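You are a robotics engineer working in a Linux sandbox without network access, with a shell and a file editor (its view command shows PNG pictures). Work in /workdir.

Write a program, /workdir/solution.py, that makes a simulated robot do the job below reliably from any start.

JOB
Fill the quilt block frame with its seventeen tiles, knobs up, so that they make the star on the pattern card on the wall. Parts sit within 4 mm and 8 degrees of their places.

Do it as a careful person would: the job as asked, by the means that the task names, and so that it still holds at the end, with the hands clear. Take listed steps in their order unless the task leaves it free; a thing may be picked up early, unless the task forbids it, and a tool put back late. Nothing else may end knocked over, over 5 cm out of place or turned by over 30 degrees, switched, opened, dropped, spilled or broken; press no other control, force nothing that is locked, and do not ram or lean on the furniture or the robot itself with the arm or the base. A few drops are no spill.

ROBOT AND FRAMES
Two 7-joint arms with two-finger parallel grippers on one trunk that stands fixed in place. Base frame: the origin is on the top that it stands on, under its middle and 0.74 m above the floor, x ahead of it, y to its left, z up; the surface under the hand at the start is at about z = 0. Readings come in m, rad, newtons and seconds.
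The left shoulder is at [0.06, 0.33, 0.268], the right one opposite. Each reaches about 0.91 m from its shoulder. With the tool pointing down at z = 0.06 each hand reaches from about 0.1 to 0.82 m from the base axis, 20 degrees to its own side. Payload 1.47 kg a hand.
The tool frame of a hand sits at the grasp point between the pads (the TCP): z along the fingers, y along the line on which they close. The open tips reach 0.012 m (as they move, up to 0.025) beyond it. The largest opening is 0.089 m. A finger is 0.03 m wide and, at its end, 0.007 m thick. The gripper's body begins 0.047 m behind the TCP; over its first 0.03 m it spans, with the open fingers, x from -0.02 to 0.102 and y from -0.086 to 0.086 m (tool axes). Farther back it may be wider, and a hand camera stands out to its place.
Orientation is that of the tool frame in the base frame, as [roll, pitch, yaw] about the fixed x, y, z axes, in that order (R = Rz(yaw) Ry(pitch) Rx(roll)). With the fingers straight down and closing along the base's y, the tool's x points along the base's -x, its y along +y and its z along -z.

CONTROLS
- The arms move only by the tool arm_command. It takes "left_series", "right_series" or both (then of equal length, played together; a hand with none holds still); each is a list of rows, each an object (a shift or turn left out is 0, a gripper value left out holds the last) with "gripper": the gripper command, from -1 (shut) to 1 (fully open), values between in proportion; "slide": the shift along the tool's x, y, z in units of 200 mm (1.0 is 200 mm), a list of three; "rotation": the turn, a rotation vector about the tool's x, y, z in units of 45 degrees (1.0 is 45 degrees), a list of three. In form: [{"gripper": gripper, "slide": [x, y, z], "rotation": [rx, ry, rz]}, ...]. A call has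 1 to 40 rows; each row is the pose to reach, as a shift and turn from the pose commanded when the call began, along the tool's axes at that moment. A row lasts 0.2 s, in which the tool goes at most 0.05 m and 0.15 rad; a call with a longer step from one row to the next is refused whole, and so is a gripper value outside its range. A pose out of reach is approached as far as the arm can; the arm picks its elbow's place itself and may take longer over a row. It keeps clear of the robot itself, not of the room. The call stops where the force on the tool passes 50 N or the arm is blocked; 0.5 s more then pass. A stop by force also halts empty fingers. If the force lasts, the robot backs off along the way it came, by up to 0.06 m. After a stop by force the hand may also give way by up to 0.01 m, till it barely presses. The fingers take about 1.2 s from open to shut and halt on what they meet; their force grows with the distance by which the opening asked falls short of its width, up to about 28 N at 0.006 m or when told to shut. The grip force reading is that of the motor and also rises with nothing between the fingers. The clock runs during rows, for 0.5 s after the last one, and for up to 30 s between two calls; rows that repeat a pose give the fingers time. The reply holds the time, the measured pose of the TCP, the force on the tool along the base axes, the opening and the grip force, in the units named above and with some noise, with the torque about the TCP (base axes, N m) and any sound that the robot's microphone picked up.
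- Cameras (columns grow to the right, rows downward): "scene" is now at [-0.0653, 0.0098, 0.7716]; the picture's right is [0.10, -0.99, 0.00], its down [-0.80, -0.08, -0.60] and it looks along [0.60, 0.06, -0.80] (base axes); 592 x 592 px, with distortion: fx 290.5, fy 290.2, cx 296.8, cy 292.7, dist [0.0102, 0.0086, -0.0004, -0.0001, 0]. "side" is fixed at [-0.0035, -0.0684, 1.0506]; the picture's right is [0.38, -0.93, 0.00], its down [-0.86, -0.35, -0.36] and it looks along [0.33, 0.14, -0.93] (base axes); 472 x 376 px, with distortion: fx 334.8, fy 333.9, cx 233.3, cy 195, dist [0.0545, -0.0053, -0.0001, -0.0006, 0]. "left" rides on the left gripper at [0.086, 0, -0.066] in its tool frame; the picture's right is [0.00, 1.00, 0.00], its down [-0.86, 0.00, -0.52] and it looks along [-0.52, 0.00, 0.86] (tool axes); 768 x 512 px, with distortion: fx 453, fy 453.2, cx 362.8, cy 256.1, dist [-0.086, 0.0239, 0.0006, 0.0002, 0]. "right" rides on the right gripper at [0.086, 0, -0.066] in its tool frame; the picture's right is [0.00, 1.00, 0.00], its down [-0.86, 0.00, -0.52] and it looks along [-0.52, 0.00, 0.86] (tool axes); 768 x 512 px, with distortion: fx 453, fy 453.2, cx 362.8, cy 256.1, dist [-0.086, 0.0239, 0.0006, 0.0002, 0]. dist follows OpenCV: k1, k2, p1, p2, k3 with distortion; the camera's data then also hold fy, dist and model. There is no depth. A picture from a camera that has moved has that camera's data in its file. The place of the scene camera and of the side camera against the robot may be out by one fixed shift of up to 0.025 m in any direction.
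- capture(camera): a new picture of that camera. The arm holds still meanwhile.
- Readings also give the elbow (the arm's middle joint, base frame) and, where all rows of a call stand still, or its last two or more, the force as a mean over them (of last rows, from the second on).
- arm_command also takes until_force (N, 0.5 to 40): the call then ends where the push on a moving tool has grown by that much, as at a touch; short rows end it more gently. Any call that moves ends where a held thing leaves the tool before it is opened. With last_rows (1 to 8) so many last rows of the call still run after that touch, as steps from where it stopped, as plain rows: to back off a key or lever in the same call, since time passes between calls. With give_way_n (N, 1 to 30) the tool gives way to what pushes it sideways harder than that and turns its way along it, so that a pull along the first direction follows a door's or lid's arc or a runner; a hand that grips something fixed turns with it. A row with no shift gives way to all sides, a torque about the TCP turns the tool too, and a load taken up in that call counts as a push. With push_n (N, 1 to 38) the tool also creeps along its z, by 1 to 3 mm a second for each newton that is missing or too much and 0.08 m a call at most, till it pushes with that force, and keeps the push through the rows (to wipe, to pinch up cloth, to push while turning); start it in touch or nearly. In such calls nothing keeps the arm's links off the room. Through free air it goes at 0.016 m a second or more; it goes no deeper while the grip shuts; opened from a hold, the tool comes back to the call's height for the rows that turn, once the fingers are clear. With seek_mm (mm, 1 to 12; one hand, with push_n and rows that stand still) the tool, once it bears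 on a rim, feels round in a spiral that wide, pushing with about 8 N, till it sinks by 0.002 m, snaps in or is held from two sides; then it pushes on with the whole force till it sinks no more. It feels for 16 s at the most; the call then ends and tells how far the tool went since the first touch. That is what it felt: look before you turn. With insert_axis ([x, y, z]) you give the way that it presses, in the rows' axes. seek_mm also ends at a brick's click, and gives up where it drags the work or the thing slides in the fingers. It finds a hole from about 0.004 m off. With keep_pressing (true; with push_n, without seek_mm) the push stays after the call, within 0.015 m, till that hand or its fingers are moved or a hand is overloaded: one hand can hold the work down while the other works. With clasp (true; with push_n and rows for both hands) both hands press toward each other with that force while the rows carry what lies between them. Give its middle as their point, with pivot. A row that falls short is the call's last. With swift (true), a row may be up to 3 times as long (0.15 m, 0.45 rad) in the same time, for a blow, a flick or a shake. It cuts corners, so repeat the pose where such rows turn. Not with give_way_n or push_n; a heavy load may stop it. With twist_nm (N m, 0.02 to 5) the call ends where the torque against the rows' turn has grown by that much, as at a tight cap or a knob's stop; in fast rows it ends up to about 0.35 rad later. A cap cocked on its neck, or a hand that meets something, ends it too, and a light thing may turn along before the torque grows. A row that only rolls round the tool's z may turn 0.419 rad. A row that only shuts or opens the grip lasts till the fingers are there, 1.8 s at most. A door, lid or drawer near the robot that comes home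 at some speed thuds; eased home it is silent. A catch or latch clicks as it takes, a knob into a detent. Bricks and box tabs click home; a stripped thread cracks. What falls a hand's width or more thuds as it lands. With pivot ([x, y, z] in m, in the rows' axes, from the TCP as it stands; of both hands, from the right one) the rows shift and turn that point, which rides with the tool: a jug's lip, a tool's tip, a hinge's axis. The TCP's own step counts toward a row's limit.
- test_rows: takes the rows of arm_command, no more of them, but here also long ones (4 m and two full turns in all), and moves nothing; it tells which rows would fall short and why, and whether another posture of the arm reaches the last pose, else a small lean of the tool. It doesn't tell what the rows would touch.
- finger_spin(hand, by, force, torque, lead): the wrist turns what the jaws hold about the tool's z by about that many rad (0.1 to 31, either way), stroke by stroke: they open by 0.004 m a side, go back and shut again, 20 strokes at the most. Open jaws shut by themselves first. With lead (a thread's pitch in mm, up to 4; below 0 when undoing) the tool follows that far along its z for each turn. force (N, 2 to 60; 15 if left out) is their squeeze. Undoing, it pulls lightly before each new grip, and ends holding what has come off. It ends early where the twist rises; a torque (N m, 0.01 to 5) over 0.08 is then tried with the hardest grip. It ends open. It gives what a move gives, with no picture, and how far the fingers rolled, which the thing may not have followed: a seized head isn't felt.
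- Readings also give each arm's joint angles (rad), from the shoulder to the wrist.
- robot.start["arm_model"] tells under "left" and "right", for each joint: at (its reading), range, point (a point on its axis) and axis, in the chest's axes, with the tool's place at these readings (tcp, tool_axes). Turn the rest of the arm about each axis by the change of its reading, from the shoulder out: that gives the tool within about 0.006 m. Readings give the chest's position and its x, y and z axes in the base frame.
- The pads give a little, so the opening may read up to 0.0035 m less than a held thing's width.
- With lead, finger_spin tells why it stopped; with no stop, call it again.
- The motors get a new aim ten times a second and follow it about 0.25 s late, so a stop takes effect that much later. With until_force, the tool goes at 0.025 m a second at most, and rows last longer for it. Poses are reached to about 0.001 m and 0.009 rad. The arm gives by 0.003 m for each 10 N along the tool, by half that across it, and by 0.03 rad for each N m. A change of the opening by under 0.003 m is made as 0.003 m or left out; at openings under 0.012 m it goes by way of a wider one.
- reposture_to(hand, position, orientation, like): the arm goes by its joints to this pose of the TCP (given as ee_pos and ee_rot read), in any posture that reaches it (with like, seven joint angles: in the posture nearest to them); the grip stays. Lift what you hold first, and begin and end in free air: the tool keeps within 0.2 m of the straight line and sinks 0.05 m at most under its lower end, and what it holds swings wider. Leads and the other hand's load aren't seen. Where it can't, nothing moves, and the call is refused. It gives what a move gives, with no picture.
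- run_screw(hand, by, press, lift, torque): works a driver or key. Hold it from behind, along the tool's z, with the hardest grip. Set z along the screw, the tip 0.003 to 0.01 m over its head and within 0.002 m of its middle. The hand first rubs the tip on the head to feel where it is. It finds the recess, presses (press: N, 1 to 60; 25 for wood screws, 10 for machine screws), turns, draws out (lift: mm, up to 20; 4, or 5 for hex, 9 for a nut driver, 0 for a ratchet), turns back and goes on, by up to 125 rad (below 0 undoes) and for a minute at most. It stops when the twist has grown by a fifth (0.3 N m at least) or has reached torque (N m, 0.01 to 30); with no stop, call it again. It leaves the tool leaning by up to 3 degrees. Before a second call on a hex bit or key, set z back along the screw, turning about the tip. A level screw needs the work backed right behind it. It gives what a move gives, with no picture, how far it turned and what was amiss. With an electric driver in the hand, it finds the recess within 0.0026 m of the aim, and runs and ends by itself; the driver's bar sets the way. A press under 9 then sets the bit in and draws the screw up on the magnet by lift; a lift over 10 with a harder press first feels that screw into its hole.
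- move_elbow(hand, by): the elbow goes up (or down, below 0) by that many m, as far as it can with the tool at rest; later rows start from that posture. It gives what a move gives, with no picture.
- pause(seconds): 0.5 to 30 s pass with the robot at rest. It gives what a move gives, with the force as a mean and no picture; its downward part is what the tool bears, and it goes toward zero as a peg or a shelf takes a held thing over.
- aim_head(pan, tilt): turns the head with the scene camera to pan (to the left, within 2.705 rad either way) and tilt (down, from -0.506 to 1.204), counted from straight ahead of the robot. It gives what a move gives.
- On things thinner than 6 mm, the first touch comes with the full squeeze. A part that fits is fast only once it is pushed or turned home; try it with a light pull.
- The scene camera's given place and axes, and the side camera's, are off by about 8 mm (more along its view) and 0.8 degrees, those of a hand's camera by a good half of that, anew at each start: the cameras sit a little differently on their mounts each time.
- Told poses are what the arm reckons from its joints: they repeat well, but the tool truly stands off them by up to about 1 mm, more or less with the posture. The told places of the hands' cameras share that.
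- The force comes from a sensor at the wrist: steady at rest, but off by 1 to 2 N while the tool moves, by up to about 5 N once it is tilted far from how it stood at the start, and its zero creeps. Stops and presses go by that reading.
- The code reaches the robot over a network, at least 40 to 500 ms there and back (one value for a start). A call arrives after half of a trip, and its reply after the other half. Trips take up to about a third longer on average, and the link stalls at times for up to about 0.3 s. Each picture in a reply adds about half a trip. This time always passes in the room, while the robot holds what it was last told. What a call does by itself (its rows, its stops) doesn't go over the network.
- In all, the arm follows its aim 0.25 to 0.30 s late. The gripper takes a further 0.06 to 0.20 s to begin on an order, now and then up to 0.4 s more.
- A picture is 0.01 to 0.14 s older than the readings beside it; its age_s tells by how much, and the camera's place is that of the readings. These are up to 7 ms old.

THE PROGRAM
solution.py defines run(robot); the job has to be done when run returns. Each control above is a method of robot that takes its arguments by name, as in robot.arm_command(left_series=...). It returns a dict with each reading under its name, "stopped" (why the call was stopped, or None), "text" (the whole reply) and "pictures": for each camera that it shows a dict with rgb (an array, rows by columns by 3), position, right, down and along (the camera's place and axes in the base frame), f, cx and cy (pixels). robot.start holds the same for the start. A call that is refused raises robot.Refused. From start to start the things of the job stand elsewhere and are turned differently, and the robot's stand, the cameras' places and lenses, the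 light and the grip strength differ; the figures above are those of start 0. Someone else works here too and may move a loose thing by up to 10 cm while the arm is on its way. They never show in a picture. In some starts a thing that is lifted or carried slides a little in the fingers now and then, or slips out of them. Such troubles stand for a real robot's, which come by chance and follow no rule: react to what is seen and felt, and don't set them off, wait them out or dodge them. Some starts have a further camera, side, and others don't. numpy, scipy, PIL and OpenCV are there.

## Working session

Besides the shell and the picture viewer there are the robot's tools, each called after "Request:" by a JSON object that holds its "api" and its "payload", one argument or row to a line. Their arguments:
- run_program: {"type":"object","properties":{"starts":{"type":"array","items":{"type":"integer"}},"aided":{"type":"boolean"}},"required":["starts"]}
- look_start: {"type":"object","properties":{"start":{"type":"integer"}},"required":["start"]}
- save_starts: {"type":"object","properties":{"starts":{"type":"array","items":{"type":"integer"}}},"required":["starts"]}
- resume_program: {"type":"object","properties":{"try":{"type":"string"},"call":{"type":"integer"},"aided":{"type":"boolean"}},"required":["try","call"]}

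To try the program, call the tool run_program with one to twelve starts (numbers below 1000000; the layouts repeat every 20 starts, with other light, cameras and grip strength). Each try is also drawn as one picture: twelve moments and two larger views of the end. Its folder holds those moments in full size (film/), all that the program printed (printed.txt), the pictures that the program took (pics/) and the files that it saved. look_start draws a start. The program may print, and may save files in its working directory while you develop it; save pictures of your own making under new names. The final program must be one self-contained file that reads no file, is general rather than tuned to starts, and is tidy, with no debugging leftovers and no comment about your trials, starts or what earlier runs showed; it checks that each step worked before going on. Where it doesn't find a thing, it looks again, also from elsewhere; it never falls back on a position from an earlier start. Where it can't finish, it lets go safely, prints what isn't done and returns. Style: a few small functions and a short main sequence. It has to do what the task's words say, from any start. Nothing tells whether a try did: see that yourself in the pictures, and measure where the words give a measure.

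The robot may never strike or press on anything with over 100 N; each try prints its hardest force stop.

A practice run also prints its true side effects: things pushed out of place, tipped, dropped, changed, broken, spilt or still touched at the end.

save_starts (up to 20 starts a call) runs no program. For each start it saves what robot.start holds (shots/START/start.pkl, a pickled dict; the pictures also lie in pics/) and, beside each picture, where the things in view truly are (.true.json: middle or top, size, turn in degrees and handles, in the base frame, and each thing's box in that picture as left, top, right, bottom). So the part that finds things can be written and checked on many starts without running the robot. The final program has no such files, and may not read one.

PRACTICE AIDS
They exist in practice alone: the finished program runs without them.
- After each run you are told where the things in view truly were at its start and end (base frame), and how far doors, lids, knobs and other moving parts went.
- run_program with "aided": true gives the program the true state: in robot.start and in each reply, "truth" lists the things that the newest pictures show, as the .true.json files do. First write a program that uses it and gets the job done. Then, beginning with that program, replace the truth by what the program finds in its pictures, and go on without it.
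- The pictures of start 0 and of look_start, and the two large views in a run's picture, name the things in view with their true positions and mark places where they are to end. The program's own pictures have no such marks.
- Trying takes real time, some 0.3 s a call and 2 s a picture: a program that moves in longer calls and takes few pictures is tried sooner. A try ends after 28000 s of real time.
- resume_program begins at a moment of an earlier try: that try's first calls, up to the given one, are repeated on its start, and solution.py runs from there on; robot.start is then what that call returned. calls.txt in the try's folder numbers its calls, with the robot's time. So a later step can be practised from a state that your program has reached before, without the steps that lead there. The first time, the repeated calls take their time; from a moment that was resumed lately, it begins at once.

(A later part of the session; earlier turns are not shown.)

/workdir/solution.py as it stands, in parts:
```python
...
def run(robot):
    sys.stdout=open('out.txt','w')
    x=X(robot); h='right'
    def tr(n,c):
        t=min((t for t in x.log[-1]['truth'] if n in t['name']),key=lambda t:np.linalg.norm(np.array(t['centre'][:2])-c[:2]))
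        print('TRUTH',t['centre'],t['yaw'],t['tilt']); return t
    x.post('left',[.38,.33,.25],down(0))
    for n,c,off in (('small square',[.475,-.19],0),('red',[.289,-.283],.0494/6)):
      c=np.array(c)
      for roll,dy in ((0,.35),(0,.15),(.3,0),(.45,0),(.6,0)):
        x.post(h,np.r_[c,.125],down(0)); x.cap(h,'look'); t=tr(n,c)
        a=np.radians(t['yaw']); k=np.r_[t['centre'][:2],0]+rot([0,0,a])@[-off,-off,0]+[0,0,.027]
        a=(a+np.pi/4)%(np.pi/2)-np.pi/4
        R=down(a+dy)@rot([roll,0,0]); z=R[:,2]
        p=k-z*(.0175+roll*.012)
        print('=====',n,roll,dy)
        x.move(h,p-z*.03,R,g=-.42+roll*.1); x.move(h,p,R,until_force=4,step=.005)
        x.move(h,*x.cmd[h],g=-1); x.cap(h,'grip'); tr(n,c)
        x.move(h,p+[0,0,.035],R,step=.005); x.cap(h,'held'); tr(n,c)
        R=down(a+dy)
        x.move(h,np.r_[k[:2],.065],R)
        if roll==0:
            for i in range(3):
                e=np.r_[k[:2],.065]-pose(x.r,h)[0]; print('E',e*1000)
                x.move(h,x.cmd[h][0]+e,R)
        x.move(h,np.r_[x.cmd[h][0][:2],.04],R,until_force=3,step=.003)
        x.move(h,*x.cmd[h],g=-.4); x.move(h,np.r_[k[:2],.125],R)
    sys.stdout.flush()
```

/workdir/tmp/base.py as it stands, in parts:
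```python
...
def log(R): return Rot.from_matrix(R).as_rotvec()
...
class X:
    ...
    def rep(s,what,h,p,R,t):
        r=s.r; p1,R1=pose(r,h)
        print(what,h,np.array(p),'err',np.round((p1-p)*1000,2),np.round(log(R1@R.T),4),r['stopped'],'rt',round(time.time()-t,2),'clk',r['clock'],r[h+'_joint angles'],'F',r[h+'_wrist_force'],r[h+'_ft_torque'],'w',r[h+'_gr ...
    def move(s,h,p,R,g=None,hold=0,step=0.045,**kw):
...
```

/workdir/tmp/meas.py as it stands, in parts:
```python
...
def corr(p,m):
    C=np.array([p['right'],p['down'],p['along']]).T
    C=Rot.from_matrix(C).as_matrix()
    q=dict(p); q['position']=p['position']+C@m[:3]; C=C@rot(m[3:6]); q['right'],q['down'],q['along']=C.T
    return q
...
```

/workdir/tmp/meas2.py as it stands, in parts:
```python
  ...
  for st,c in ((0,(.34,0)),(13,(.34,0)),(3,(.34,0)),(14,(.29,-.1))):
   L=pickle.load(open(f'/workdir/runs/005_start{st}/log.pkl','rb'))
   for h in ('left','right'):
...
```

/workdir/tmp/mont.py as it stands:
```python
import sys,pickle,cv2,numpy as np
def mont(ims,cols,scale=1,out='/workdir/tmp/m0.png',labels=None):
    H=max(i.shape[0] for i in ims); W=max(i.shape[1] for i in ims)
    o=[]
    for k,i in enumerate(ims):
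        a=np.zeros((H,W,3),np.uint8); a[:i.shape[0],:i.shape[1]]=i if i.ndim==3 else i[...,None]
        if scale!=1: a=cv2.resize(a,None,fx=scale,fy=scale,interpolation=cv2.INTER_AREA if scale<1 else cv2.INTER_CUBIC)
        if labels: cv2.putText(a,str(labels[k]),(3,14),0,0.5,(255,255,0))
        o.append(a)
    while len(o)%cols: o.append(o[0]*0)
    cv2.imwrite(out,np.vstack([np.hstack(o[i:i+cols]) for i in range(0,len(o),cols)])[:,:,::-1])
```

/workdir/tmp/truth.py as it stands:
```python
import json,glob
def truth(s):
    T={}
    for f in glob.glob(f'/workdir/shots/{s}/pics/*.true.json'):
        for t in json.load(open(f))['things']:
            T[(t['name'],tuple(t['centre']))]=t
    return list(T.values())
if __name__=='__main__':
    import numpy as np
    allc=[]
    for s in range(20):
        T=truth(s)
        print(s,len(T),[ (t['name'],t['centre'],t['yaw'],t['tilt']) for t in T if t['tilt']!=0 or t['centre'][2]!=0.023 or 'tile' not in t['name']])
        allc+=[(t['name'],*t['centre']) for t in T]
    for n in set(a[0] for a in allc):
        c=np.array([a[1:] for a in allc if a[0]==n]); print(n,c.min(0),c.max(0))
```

```bash
mkdir -p /workdir/src; cd /workdir/src; cat > a_vision.py <<'E'
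"""Fill the quilt block frame with its seventeen tiles, as the card on the wall shows.

Poses are 4 x 4 matrices in the base frame; lengths are in m and angles in rad. A tile's own
frame sits at the foot of its knob, z along the knob and x toward a triangle's long side.
"""
import itertools
from collections import namedtuple

import cv2
import numpy as np
from scipy.optimize import least_squares
from scipy.spatial.transform import Rotation

MAT_Z, FLOOR_Z, RAIL_Z = 0.009, 0.017, 0.025   # mat, floor of the frame, top of its rails
INNER, OUTER = 0.1005, 0.1163                  # half widths of the frame's rails
THICK, KNOB_HEIGHT, KNOB_RADIUS = 0.007, 0.020, 0.007
RNG = np.random.default_rng(0)


# ---------------------------------------------------------------- geometry

def pose(position=(0, 0, 0), turn=(0, 0, 0)):
    """Pose (or stack of poses) from positions and rotation vectors."""
    position, turn = np.broadcast_arrays(np.asarray(position, float), np.asarray(turn, float))
    result = np.zeros(position.shape[:-1] + (4, 4))
    result[..., :3, :3] = Rotation.from_rotvec(turn.copy()).as_matrix()
    result[..., :3, 3] = position
    result[..., 3, 3] = 1
    return result


def apply(poses, points):
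    return np.asarray(points) @ poses[..., :3, :3].swapaxes(-1, -2) + poses[..., None, :3, 3]


def shifted(at, shift=(0, 0, 0), turn=(0, 0, 0)):
    """The pose moved along, and turned in place about, the base axes."""
    result = pose(turn=turn) @ at
    result[..., :3, 3] = at[..., :3, 3] + shift
    return result


def turn_between(start, end):
    return Rotation.from_matrix(end[:3, :3] @ start[:3, :3].T).as_rotvec()


def distance(a, b):
    return np.linalg.norm(a[:3, 3] - b[:3, 3])


def tilt(at):
    return np.arccos(np.clip(at[2, 2], -1, 1))


def unit(vectors):
    return vectors / (np.linalg.norm(vectors, axis=-1, keepdims=True) + 1e-12)


def square(side):
    return np.array([(1, -1, 0), (1, 1, 0), (-1, 1, 0), (-1, -1, 0)]) * side / 2


def triangle(leg):
    return np.array([(1, -3, 0), (1, 3, 0), (-2, 0, 0)]) * leg / np.sqrt(18)


def outline(corners, fractions):
    """Points at these fractions of a polygon's sides, and their outward normals."""
    sides = np.roll(corners, -1, axis=0) - corners
    points = corners[:, None] + sides[:, None] * np.asarray(fractions)[:, None]
    return points.reshape(-1, 3), np.repeat(unit(np.cross(sides, (0, 0, 1))), len(fractions), axis=0)


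class Kind:
    """A kind of tile.

    hue: log(R/G) and log(G/B) of its paint, give or take spread.
    channel: the mix of log R, G and B that falls at the paint's edge.
    """

    def __init__(self, name, corners, hue, spread, channel):
        self.name, self.corners = name, corners
        self.hue, self.spread, self.channel = hue, spread, channel
        self.points, self.normals = outline(corners, np.linspace(0.08, 0.92, 18))
        self.symmetry = 4 if len(corners) == 4 else 1
        self.radius = np.linalg.norm(corners, axis=1).max()


class Rails:
    """The top edges of the frame's rails, leaving out where the cleats lie against them."""
    channel = (1, 0, 0)
    inner = outline(square(2 * INNER), np.linspace(0.05, 0.95, 24))
    outer = outline(square(2 * OUTER), np.r_[0.03:0.22:6j, 0.78:0.97:6j])
    points, normals = np.vstack([inner[0], outer[0]]), np.vstack([-inner[1], outer[1]])


GREEN = Kind("green square", square(0.0488), (-0.42, 0.39), 0.33, (-1, 1.5, -0.5))
CREAM = Kind("cream triangle", triangle(0.0690), (0.07, 0.21), 0.10, (0, 0.3, 0.7))
RED = Kind("red triangle", triangle(0.0480), (0.97, 0.10), 0.50, (1, -1, 0))
BLUE = Kind("blue triangle", triangle(0.0480), (-0.30, -0.41), 0.33, (-0.5, -0.5, 1))
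YELLOW = Kind("yellow square", square(0.0988), (0.17, 1.03), 0.32, (-0.3, 1.3, -1))
KINDS = (GREEN, CREAM, RED, BLUE, YELLOW)

Tile = namedtuple("Tile", "kind pose")


# ---------------------------------------------------------------- seeing

def sample(image, pixels):
    flat = pixels.reshape(-1, pixels.shape[-2], 2).astype(np.float32)
    values = cv2.remap(image, flat, None, cv2.INTER_LINEAR, borderMode=cv2.BORDER_REPLICATE)
    return values.reshape(pixels.shape[:-1] + image.shape[2:])


class View:
    """A picture with its camera; mount corrects the told place, cast the colours."""

    def __init__(self, picture, mount=np.eye(4), cast=(0, 0, 0)):
        self.picture = picture
        axes = np.column_stack([picture[name] for name in ("right", "down", "along")])
        self.camera = pose(picture["position"], Rotation.from_matrix(axes).as_rotvec()) @ mount
        smooth = cv2.GaussianBlur(picture["rgb"].astype(np.float32), (0, 0), 0.7)
        self.logs = np.log(smooth + 4) - np.float32(cast)
        self.clear = np.pad(np.ones(np.subtract(smooth.shape[:2], 12), np.float32), 6)
        self.paints = {}

    def project(self, points, camera=None):
        camera = self.camera if camera is None else camera
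        local = (points - camera[:3, 3]) @ camera[:3, :3]
        depth = np.maximum(local[..., 2], 1e-3)
        x, y = np.clip(local[..., 0] / depth, -2, 2), np.clip(local[..., 1] / depth, -2, 2)
        lens = self.picture
        k1, k2, p1, p2, k3 = lens.get("dist", np.zeros(5))
        r2 = x * x + y * y
        gain = 1 + r2 * (k1 + r2 * (k2 + r2 * k3)) + 2 * (p1 * y + p2 * x)
        return np.stack([(x * gain + p2 * r2) * lens["f"] + lens["cx"],
                         (y * gain + p1 * r2) * lens.get("fy", lens["f"]) + lens["cy"]], axis=-1)

    def hide_fingers(self, tool, opening):
        for side, (thick, end) in itertools.product((-1, 1), ((0.008, 0.026), (0.018, 0.004))):
            across = side * (opening / 2 + np.array([-0.001, thick]))
            box = list(itertools.product((-0.016, 0.016), across, (-0.045, end)))
            cv2.fillConvexPoly(self.clear, cv2.convexHull(np.int32(self.project(apply(tool, box)))), 0)

    def channel(self, shape):
        return self.logs @ np.float32(shape.channel)

    def paint(self, kind):
        """How much each pixel looks like this kind's paint, from 0 to 1."""
        if kind not in self.paints:
            off = np.linalg.norm(np.diff(self.logs, axis=2) + np.float32(kind.hue), axis=2)
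            self.paints[kind] = np.clip(2.5 - 2 * off / kind.spread, 0, 1) * self.clear
        return self.paints[kind]

    def sees(self, at, points):
        """Which points of a face are in view, and behind neither a finger nor the knob."""
        eye = apply(np.linalg.inv(at), [self.camera[:3, 3]])
        rays = eye - points
        rise = rays[..., :2] * KNOB_HEIGHT / np.maximum(rays[..., 2:], 1e-3)
        nearest = np.clip(-(points[:, :2] * rise).sum(-1) / ((rise * rise).sum(-1) + 1e-12), 0, 1)
        miss = np.linalg.norm(points[:, :2] + rise * nearest[..., None], axis=-1)
        in_picture = sample(self.clear, self.project(apply(at, points))) > 0.99
        return in_picture & (miss > KNOB_RADIUS + 0.001) & (unit(eye)[..., 2] > 0.25)


def ground(middle, half_x, half_y, step, z):
    """A level grid of points; rows run along x and columns along y."""
    x, y = np.mgrid[-half_x:half_x + step / 2:step, -half_y:half_y + step / 2:step]
    return np.stack([x + middle[0], y + middle[1], np.full_like(x, z)], axis=-1)


def search(shape, views, guesses, spread, rounds=7):
    """Anneal from the guesses to the pose at which the shape's outline stands out best."""
    points, step = shape.points[1::3], 0.002 * shape.normals[1::3]
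    channels = [view.channel(shape) for view in views]
    count = 1600
    for shrink in 0.6 ** np.arange(rounds):
        noise = RNG.normal(size=(count, 6)) * spread * shrink
        noise[:len(guesses)] = 0
        poses = shifted(guesses[np.arange(count) % len(guesses)], noise[:, :3], noise[:, 3:])
        total, seen = 0, 0.3 * len(points)
        for view, channel in zip(views, channels):
            inside, outside = (view.project(apply(poses, points + s)) for s in (-step, step))
            contrast = np.clip((sample(channel, inside) - sample(channel, outside)) / 0.25, -0.3, 1)
            if shape is not Rails:
                contrast = (contrast + 0.3) * (sample(view.paint(shape), inside) + 0.3)
            visible = view.sees(poses, points)
            total, seen = total + (contrast * visible).sum(1), seen + visible.sum(1)
        guesses, count = poses[np.argsort(-total / seen)[:30]], 450
    return guesses[0]


def find_edges(shape, view, at, reach):
    """Edge pixels within reach of the outline: points, pixels, normals and the count in view."""
    visible = view.sees(at, shape.points)
    pixels, ahead, out = (view.project(apply(at, shape.points + 1e-4 * step))
                          for step in (0, np.cross((0, 0, 1), shape.normals), shape.normals))
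    along = unit(ahead - pixels)
    normals = along[:, ::-1] * (1, -1)
    normals *= np.sign((normals * (out - pixels)).sum(1, keepdims=True))
    offsets = np.arange(-reach - 1.5, reach + 1.6, 0.5)
    lines = pixels[:, None] + offsets[:, None] * normals[:, None]
    channel = view.channel(shape)
    profile = np.mean([sample(channel, lines + k * along[:, None]) for k in (-1.5, 0, 1.5)], axis=0)
    fall = (profile[:, :-4] - profile[:, 4:]) * sample(view.clear, lines[:, 2:-2])
    peak = fall[:, 1:-1].argmax(1) + 1
    before, top, after = (fall[np.arange(len(peak)), peak + k] for k in (-1, 0, 1))
    offset = offsets[peak + 2] + 0.25 * (before - after) / np.minimum(before - 2 * top + after, -1e-6)
    good = visible & (top > 0.04) & (top >= np.maximum(before, after))
    return shape.points[good], (pixels + offset[:, None] * normals)[good], normals[good], visible.sum()


def fit(shape, views, model, doubt, guesses=None):
    """Fit model(x) -> (shape's pose, camera mount) to the edges; doubt is how far x may stray.

    Returns the model's result and the share of the visible outline that lies on edges.
    """
    x = np.zeros(len(doubt) + 1)   # the last one is how much blur swells the outline

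    def misses(x):
        at, mount = model(x[:-1] * doubt)
        return np.concatenate([
            ((view.project(apply(at, points), view.camera @ mount) - pixels) * normals).sum(1)
            for view, (points, pixels, normals, _) in zip(views, edges)]) + 0.15 * x[-1]

    for reach in (5, 3, 2):
        guesses = guesses or [model(x[:-1] * doubt)[0]] * len(views)
        edges = [find_edges(shape, view, at, reach) for view, at in zip(views, guesses)]
        weights = 1
        for _ in range(3):
            x = least_squares(lambda x: np.r_[weights * misses(x), x], x, method="lm").x
            weights = 1 / np.hypot(1, misses(x) * 4 / reach)
        at, mount = model(x[:-1] * doubt)
        guesses = [view.camera @ np.linalg.inv(view.camera @ mount) @ at for view in views]
    return at, mount, (np.abs(misses(x)) < 1).sum() / max(sum(edge[3] for edge in edges), 12)


def refine(tile, views, doubt=(0.003, 0.003, 0.003, 0.1, 0.1, 0.1)):
    """The tile fitted to the views, and how well they bear it out, from 0 to 1."""
    at, _, share = fit(tile.kind, views, lambda x: (shifted(tile.pose, x[:3], x[3:]), np.eye(4)), doubt)
    inside = tile.kind.points - 0.003 * tile.kind.normals
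    paint = np.concatenate([sample(view.paint(tile.kind), view.project(apply(at, inside)))[view.sees(at, inside)]
                            for view in views])
    return Tile(tile.kind, at), share * min(1, 1.5 * paint.sum() / max(len(paint), 1))


def resting_poses(kind, spot):
    """Rough poses in which a tile may rest at this spot: knob up, or tipped onto a side."""
    leans = [(0, 0, 0)] + [1.7 * np.cross((0, 0, 1), n) for n in outline(kind.corners, [0.5])[1]]
    yaws = pose(spot, np.outer(np.arange(24) * np.pi / 12, (0, 0, 1)))
    return [yaws @ pose(turn=lean) for lean in leans]


def find_tiles(kind, views, grid):
    """The tiles of this kind that the views show over the grid, the surest first."""
    pixels = [view.project(grid) for view in views]
    paint = [cv2.blur(sample(view.paint(kind), at), (5, 5)) for view, at in zip(views, pixels)]
    cover = sum(sample(view.clear, at) for view, at in zip(views, pixels))
    blobs = np.max(paint, axis=0) if kind is not CREAM else sum(paint) / np.maximum(cover, 1)
    blobs = cv2.GaussianBlur(blobs, (0, 0), kind.radius / 0.012)
    found = []
    for _ in range(12):
        spot = grid.reshape(-1, 3)[blobs.argmax()]
        if blobs.max() < 0.4:
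            break
        for guesses in resting_poses(kind, spot)[:1 if kind in (CREAM, YELLOW) else 4]:
            rough = search(kind, views, guesses, (0.008, 0.008, 0.003, 0.15, 0.15, 0.15))
            tile, support = refine(Tile(kind, rough), views)
            if support > 0.6 and all(distance(tile.pose, other.pose) > 0.015 for _, other in found):
                found.append((support, tile))
                blobs[np.linalg.norm(grid - tile.pose[:3, 3], axis=2) < 0.8 * kind.radius] = 0
                break
            DEBUG.append((kind.name, spot, blobs.max(), support))
        blobs[np.linalg.norm(grid - spot, axis=2) < 0.6 * kind.radius] = 0
    return sorted(found, key=lambda item: -item[0])


def find_frame(view):
    """The frame's rough pose: a warm square amid the grey mat, which lies on the warm table."""
    grid = ground((0.375, 0), 0.376, 0.752, 0.004, RAIL_Z)
    warmth = sample(view.logs[..., 0] - view.logs[..., 2], view.project(grid))
    x, y = np.abs(ground((0, 0), 0.22, 0.4, 0.004, 0)[..., :2]).transpose(2, 0, 1)
    wood = np.float32((x > 0.16) | (np.maximum(x, y) < OUTER))
    _, match, _, (column, row) = cv2.minMaxLoc(cv2.matchTemplate(warmth, wood, cv2.TM_CCOEFF_NORMED))
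    return pose(grid[row + len(x) // 2, column + len(x[0]) // 2]) if match > 0.5 else None


def calibrate(views, rough):
    """The frame's pose and the camera's mount that agree with all views of the empty frame."""
    guesses = [search(Rails, [view], rough[None], (0.015, 0.015, 0.001, 0, 0, 0.04)) for view in views]
    middle = np.median([at[:3, 3] for at in guesses], axis=0)
    yaw = np.median([turn_between(np.eye(4), at)[2] for at in guesses])

    def model(x):
        return pose((*(middle[:2] + x[:2]), RAIL_Z), (0, 0, yaw + x[2])), pose(x[3:6], x[6:])

    return fit(Rails, views, model, (0.01, 0.01, 0.05) + (0.006,) * 3 + (0.012,) * 3, guesses)


def colour_cast(views, frame):
    """The camera's colour cast, read off the grey mat on both sides of the frame."""
    mat = np.vstack([apply(frame, ground((0, y), 0.14, 0.15, 0.005, MAT_Z - RAIL_Z)) for y in (-0.3, 0.3)])
    logs = np.vstack([sample(view.logs, view.project(mat))[sample(view.clear, view.project(mat)) > 0.99]
                      for view in views])
    return np.median(logs - logs[:, 1:2], axis=0)

DEBUG=[]
E
cat > ../tmp/t1.py <<'E'
import sys,pickle,time; sys.path[:0]=['/workdir/src','/workdir/tmp']
from a_vision import *
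from truth import truth
from mont import mont
np.set_printoptions(precision=4,suppress=True,linewidth=170)
def tool(l): 
    r=l['r'];h=l['h']; return pose(r[h+'_ee_pos'],Rotation.from_euler('xyz',r[h+'_ee_rot']).as_rotvec())
def mk(l,mount=np.eye(4),cast=(0,0,0)):
    v=View(l['pic'],mount,cast); w=l['r'][l['h']+'_grip_width']; v.hide_fingers(tool(l)@pose((0,0,-.012*(w>.08))),w); return v
NAME={GREEN:'small square',CREAM:'large tri',RED:'red',BLUE:'blue',YELLOW:'large square'}
if __name__=='__main__':
  out={}
  for st in (0,13,3,14):
    L=pickle.load(open(f'/workdir/runs/005_start{st}/log.pkl','rb')); T=truth(st)
    rough=find_frame(View(L[2]['pic']))
    for h in ('left','right'):
        t=time.time()
        V=[mk(l) for l in L if l['h']==h and l['tag']=='frame']
        fr,mount,share=calibrate(V,rough)
        S=[l for l in L if l['h']==h and l['tag']=='survey'][1:]
        cast=colour_cast([mk(l,mount) for l in S],fr)
        print(st,h,fr[:3,3],round(fr[1,0],4),mount[:3,3],round(share,2),cast,round(time.time()-t,1))
        V=[mk(l,mount,cast) for l in S]
        grid=ground(fr[:2,3]+(0,.3 if h=='left' else -.3),.3,.33,.003,.016)
        t=time.time(); F=[]; txt=''
        for k in KINDS:
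            for sup,tile in find_tiles(k,V,grid):
                c=apply(tile.pose,[[k.corners[0][0] if k.symmetry==1 else 0,0,.0065]])[0]
                m=min((u for u in T if NAME[k] in u['name']),key=lambda u:np.linalg.norm(c-u['centre']))
                txt+=' | %s %.2f e%.1f z%.1f t%.0f/%d'%(k.name[0],sup,np.linalg.norm((c-m['centre'])[:2])*1000,tile.pose[2,3]*1000,np.degrees(tilt(tile.pose)),m['tilt']); F.append((KINDS.index(k),tile.pose))
        print(txt); print('   rejected',[(n[0],round(float(b),2),round(float(s),2)) for n,p,b,s in DEBUG],round(time.time()-t,1)); DEBUG.clear()
        out[st,h]=(fr,mount,cast,F)
  pickle.dump(out,open('/workdir/tmp/cal.pkl','wb'))
E
python3 ../tmp/t1.py
```

```text
0 left [ 0.3399 -0.0005  0.025 ] -0.0012 [ 0.0023  0.0005 -0.0054] 0.96 [-0.0094  0.     -0.0052] 0.5
 | c 1.00 e0.8 z19.1 t1/0 | c 1.00 e0.4 z19.1 t1/0 | c 1.00 e2.1 z18.0 t21/21 | c 0.99 e0.3 z19.2 t1/0 | r 0.96 e1.4 z19.4 t6/0 | b 0.98 e0.8 z19.0 t2/0 | y 0.61 e0.3 z20.3 t1/0
   rejected [('y', 0.54, 0.07), ('y', 0.51, 0.05), ('y', 0.5, 0.05), ('y', 0.48, 0.25)] 1.9
0 right [ 0.3403 -0.0002  0.025 ] -0.0003 [0.004  0.0013 0.0034] 0.97 [-0.0275  0.      0.0105] 0.5
 | g 1.00 e0.5 z18.6 t2/0 | g 0.96 e0.6 z18.8 t1/0 | g 0.96 e0.1 z18.9 t2/0 | g 0.94 e0.4 z19.3 t1/0 | g 0.62 e10.9 z17.6 t98/0 | r 0.98 e0.4 z20.1 t2/0 | r 0.93 e145.0 z19.4 t1/0 | r 0.91 e0.4 z19.4 t1/0 | b 0.95 e0.6 z18.6 t1/0 | b 0.93 e0.1 z19.1 t2/0 | b 0.81 e0.4 z19.0 t1/0
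   rejected [('g', 0.53, 0.96), ('g', 0.53, 0.31), ('g', 0.53, 0.25), ('g', 0.53, 0.45), ('g', 0.53, 0.94), ('g', 0.53, 0.3), ('g', 0.53, 0.44), ('g', 0.53, 0.3), ('g', 0.52, 0.94), ('g', 0.52, 0.45), ('g', 0.52, 0.4), ('g', 0.52, 0.31), ('g', 0.51, 1.0), ('g', 0.51, 0.58), ('g', 0.51, 0.34), ('g', 0.51, 0.34), ('g', 0.5, 0.95), ('g', 0.5, 0.3), ('g', 0.5, 0.26), ('g', 0.5, 0.4), ('g', 0.49, 0.96), ('g', 0.49, 0.41), ('g', 0.49, 0.31), ('g', 0.49, 0.31), ('g', 0.48, 0.95), ('g', 0.48, 0.28), ('g', 0.48, 0.95), ('g', 0.48, 0.5), ('g', 0.48, 0.23), ('g', 0.48, 0.5), ('c', 0.76, 0.22), ('c', 0.51, 0.19), ('c', 0.48, 0.15), ('c', 0.47, 0.24), ('c', 0.42, 0.42), ('c', 0.42, 0.28)] 7.5
13 left [ 0.3393 -0.0001  0.025 ] -0.0003 [-0.0021  0.      0.003 ] 0.95 [0.0022 0.     0.003 ] 0.5
 | c 1.00 e0.1 z19.7 t2/0 | c 0.99 e0.3 z19.4 t0/0 | c 0.98 e1.0 z19.5 t1/0 | c 0.94 e0.9 z17.8 t9/10 | b 0.92 e1.5 z19.2 t3/0 | y 0.80 e0.8 z19.9 t1/0
   rejected [('c', 0.57, 0.34), ('c', 0.54, 0.4), ('y', 0.52, 0.33), ('y', 0.5, 0.25), ('y', 0.5, 0.29), ('y', 0.48, 0.04)] 2.0
13 right [ 0.3398 -0.      0.025 ] -0.0009 [-0.0007  0.0025 -0.0024] 0.95 [-0.0786  0.      0.0328] 0.4
 | g 1.00 e0.4 z16.9 t14/11 | g 0.98 e0.6 z19.9 t1/0 | g 0.96 e1.3 z18.7 t3/0 | g 0.93 e0.4 z19.2 t1/0 | r 1.00 e0.2 z19.9 t1/0 | r 0.93 e130.2 z20.1 t1/0 | r 0.81 e0.9 z18.7 t4/0 | b 0.99 e0.5 z19.6 t3/0 | b 0.90 e0.8 z19.0 t1/0 | b 0.88 e0.6 z18.5 t1/0
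   rejected [('g', 0.53, 0.98), ('g', 0.53, 0.37), ('g', 0.53, 0.37), ('g', 0.53, 0.37), ('g', 0.52, 0.98), ('g', 0.52, 0.46), ('g', 0.52, 0.5), ('g', 0.52, 0.35), ('g', 0.5, 0.95), ('g', 0.5, 0.3), ('g', 0.5, 0.29), ('g', 0.5, 0.32), ('g', 0.5, 0.94), ('g', 0.5, 0.25), ('g', 0.5, 0.33), ('g', 0.5, 0.3), ('g', 0.49, 0.95), ('g', 0.49, 0.28), ('g', 0.49, 0.3), ('g', 0.49, 0.3), ('g', 0.48, 0.98), ('g', 0.48, 0.42), ('g', 0.48, 0.31), ('g', 0.48, 0.18), ('g', 0.46, 0.96), ('g', 0.46, 0.44), ('g', 0.46, 0.44), ('g', 0.46, 0.42), ('g', 0.45, 0.96), ('g', 0.45, 0.55), ('g', 0.45, 0.32), ('g', 0.45, 0.56), ('c', 0.66, 0.24), ('c', 0.57, 0.18), ('c', 0.53, 0.15), ('c', 0.48, 0.17), ('c', 0.46, 0.21), ('c', 0.45, 0.18), ('c', 0.42, 0.12), ('c', 0.41, 0.2), ('c', 0.41, 0.14)] 8.1
3 left [ 0.3399 -0.0009  0.025 ] -0.0015 [ 0.0011 -0.006   0.0008] 0.97 [ 0.1667  0.     -0.1274] 0.5
 | c 1.00 e1.0 z19.1 t1/0 | c 1.00 e0.4 z18.7 t0/0 | c 1.00 e0.8 z18.7 t1/0 | c 1.00 e0.9 z18.7 t0/0 | c 0.64 e160.7 z16.2 t19/0 | r 0.97 e0.7 z19.8 t0/0 | b 0.97 e1.2 z13.2 t22/21 | y 0.86 e1.3 z19.7 t2/0
   rejected [('c', 0.44, 0.56), ('y', 0.52, 0.34), ('y', 0.52, 0.04), ('y', 0.48, 0.04), ('y', 0.48, 0.03)] 2.2
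3 right [ 0.3394 -0.0008  0.025 ] 0.001 [ 0.0016  0.001  -0.009 ] 0.95 [ 0.0414  0.     -0.0471] 0.4
 | g 1.00 e0.6 z18.1 t1/0 | g 1.00 e1.0 z18.2 t3/0 | g 0.99 e0.7 z19.0 t1/0 | g 0.99 e2.9 z14.3 t1/0 | g 0.65 e7.7 z10.3 t94/0 | r 1.00 e148.7 z19.3 t2/0 | r 0.99 e0.7 z19.1 t1/0 | r 0.98 e1.1 z18.7 t2/0 | b 0.96 e0.5 z18.9 t0/0 | b 0.96 e0.7 z18.3 t1/0 | b 0.94 e1.0 z18.0 t1/0
   rejected [('g', 0.51, 1.0), ('g', 0.51, 0.38), ('g', 0.51, 0.39), ('g', 0.51, 0.63), ('g', 0.49, 0.99), ('g', 0.49, 0.37), ('g', 0.49, 0.44), ('g', 0.49, 0.52), ('g', 0.49, 0.99), ('g', 0.49, 0.51), ('g', 0.49, 0.4), ('g', 0.49, 0.55), ('g', 0.46, 1.0), ('g', 0.46, 0.58), ('g', 0.46, 0.48), ('g', 0.46, 0.37), ('g', 0.45, 1.0), ('g', 0.45, 0.43), ('g', 0.45, 0.33), ('g', 0.45, 0.29), ('g', 0.45, 1.0), ('g', 0.45, 0.64), ('g', 0.45, 0.45), ('g', 0.45, 0.51), ('g', 0.44, 0.99), ('g', 0.44, 0.48), ('g', 0.44, 0.51), ('g', 0.44, 0.52), ('g', 0.44, 1.0), ('c', 0.81, 0.33), ('c', 0.78, 0.6), ('c', 0.74, 0.32), ('c', 0.73, 0.26), ('c', 0.72, 0.34), ('c', 0.71, 0.08), ('c', 0.7, 0.23), ('c', 0.7, 0.07), ('c', 0.7, 0.54), ('c', 0.69, 0.34), ('c', 0.68, 0.24), ('c', 0.67, 0.26)] 8.0
14 left [ 0.2896 -0.1005  0.025 ] -0.0005 [ 0.002  -0.0038 -0.0063] 0.97 [ 0.1011  0.     -0.0972] 0.4
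 | c 1.00 e0.1 z18.5 t1/0 | c 1.00 e0.6 z15.7 t12/12 | c 0.99 e0.1 z18.4 t0/0 | c 0.99 e0.4 z18.4 t2/0 | r 0.93 e0.8 z18.4 t3/0 | b 1.00 e0.9 z18.4 t1/0 | y 0.80 e1.2 z19.6 t2/0
   rejected [('y', 0.52, 0.04), ('y', 0.52, 0.05), ('y', 0.48, 0.04), ('y', 0.48, 0.04)] 1.9
14 right [ 0.2897 -0.1005  0.025 ] -0.0003 [ 0.004  -0.0008  0.0062] 0.95 [ 0.0047  0.     -0.0407] 0.4
 | g 1.00 e0.8 z19.2 t1/0 | g 0.98 e0.6 z19.2 t1/0 | g 0.97 e0.5 z19.6 t1/0 | g 0.95 e0.7 z18.6 t2/0 | r 0.99 e0.9 z19.3 t1/0 | r 0.98 e1.0 z19.3 t1/0 | r 0.96 e222.0 z19.1 t1/0 | b 1.00 e0.5 z18.6 t2/0 | b 1.00 e1.7 z17.3 t4/0 | b 0.98 e0.7 z19.1 t2/0
   rejected [('g', 0.53, 1.0), ('g', 0.53, 0.38), ('g', 0.53, 0.4), ('g', 0.53, 0.32), ('g', 0.52, 0.97), ('g', 0.52, 0.5), ('g', 0.52, 0.49), ('g', 0.52, 0.5), ('g', 0.52, 0.98), ('g', 0.52, 0.37), ('g', 0.52, 0.28), ('g', 0.52, 0.24), ('g', 0.51, 1.0), ('g', 0.51, 0.29), ('g', 0.51, 0.19), ('g', 0.51, 0.22), ('g', 0.5, 0.97), ('g', 0.5, 0.46), ('g', 0.5, 0.19), ('g', 0.5, 0.54), ('g', 0.49, 0.97), ('g', 0.49, 0.21), ('g', 0.49, 0.27), ('g', 0.49, 0.62), ('g', 0.48, 0.98), ('g', 0.48, 0.34), ('g', 0.48, 0.52), ('g', 0.48, 0.37), ('g', 0.48, 1.0), ('g', 0.48, 0.32), ('g', 0.48, 0.32), ('g', 0.48, 0.33), ('c', 0.81, 0.11), ('c', 0.74, 0.16), ('c', 0.53, 0.19), ('c', 0.52, 0.07), ('c', 0.51, 0.1), ('c', 0.47, 0.17), ('c', 0.45, 0.13), ('c', 0.45, 0.14), ('c', 0.45, 0.17), ('c', 0.42, 0.27), ('c', 0.42, 0.07), ('c', 0.41, 0.19)] 8.4
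```

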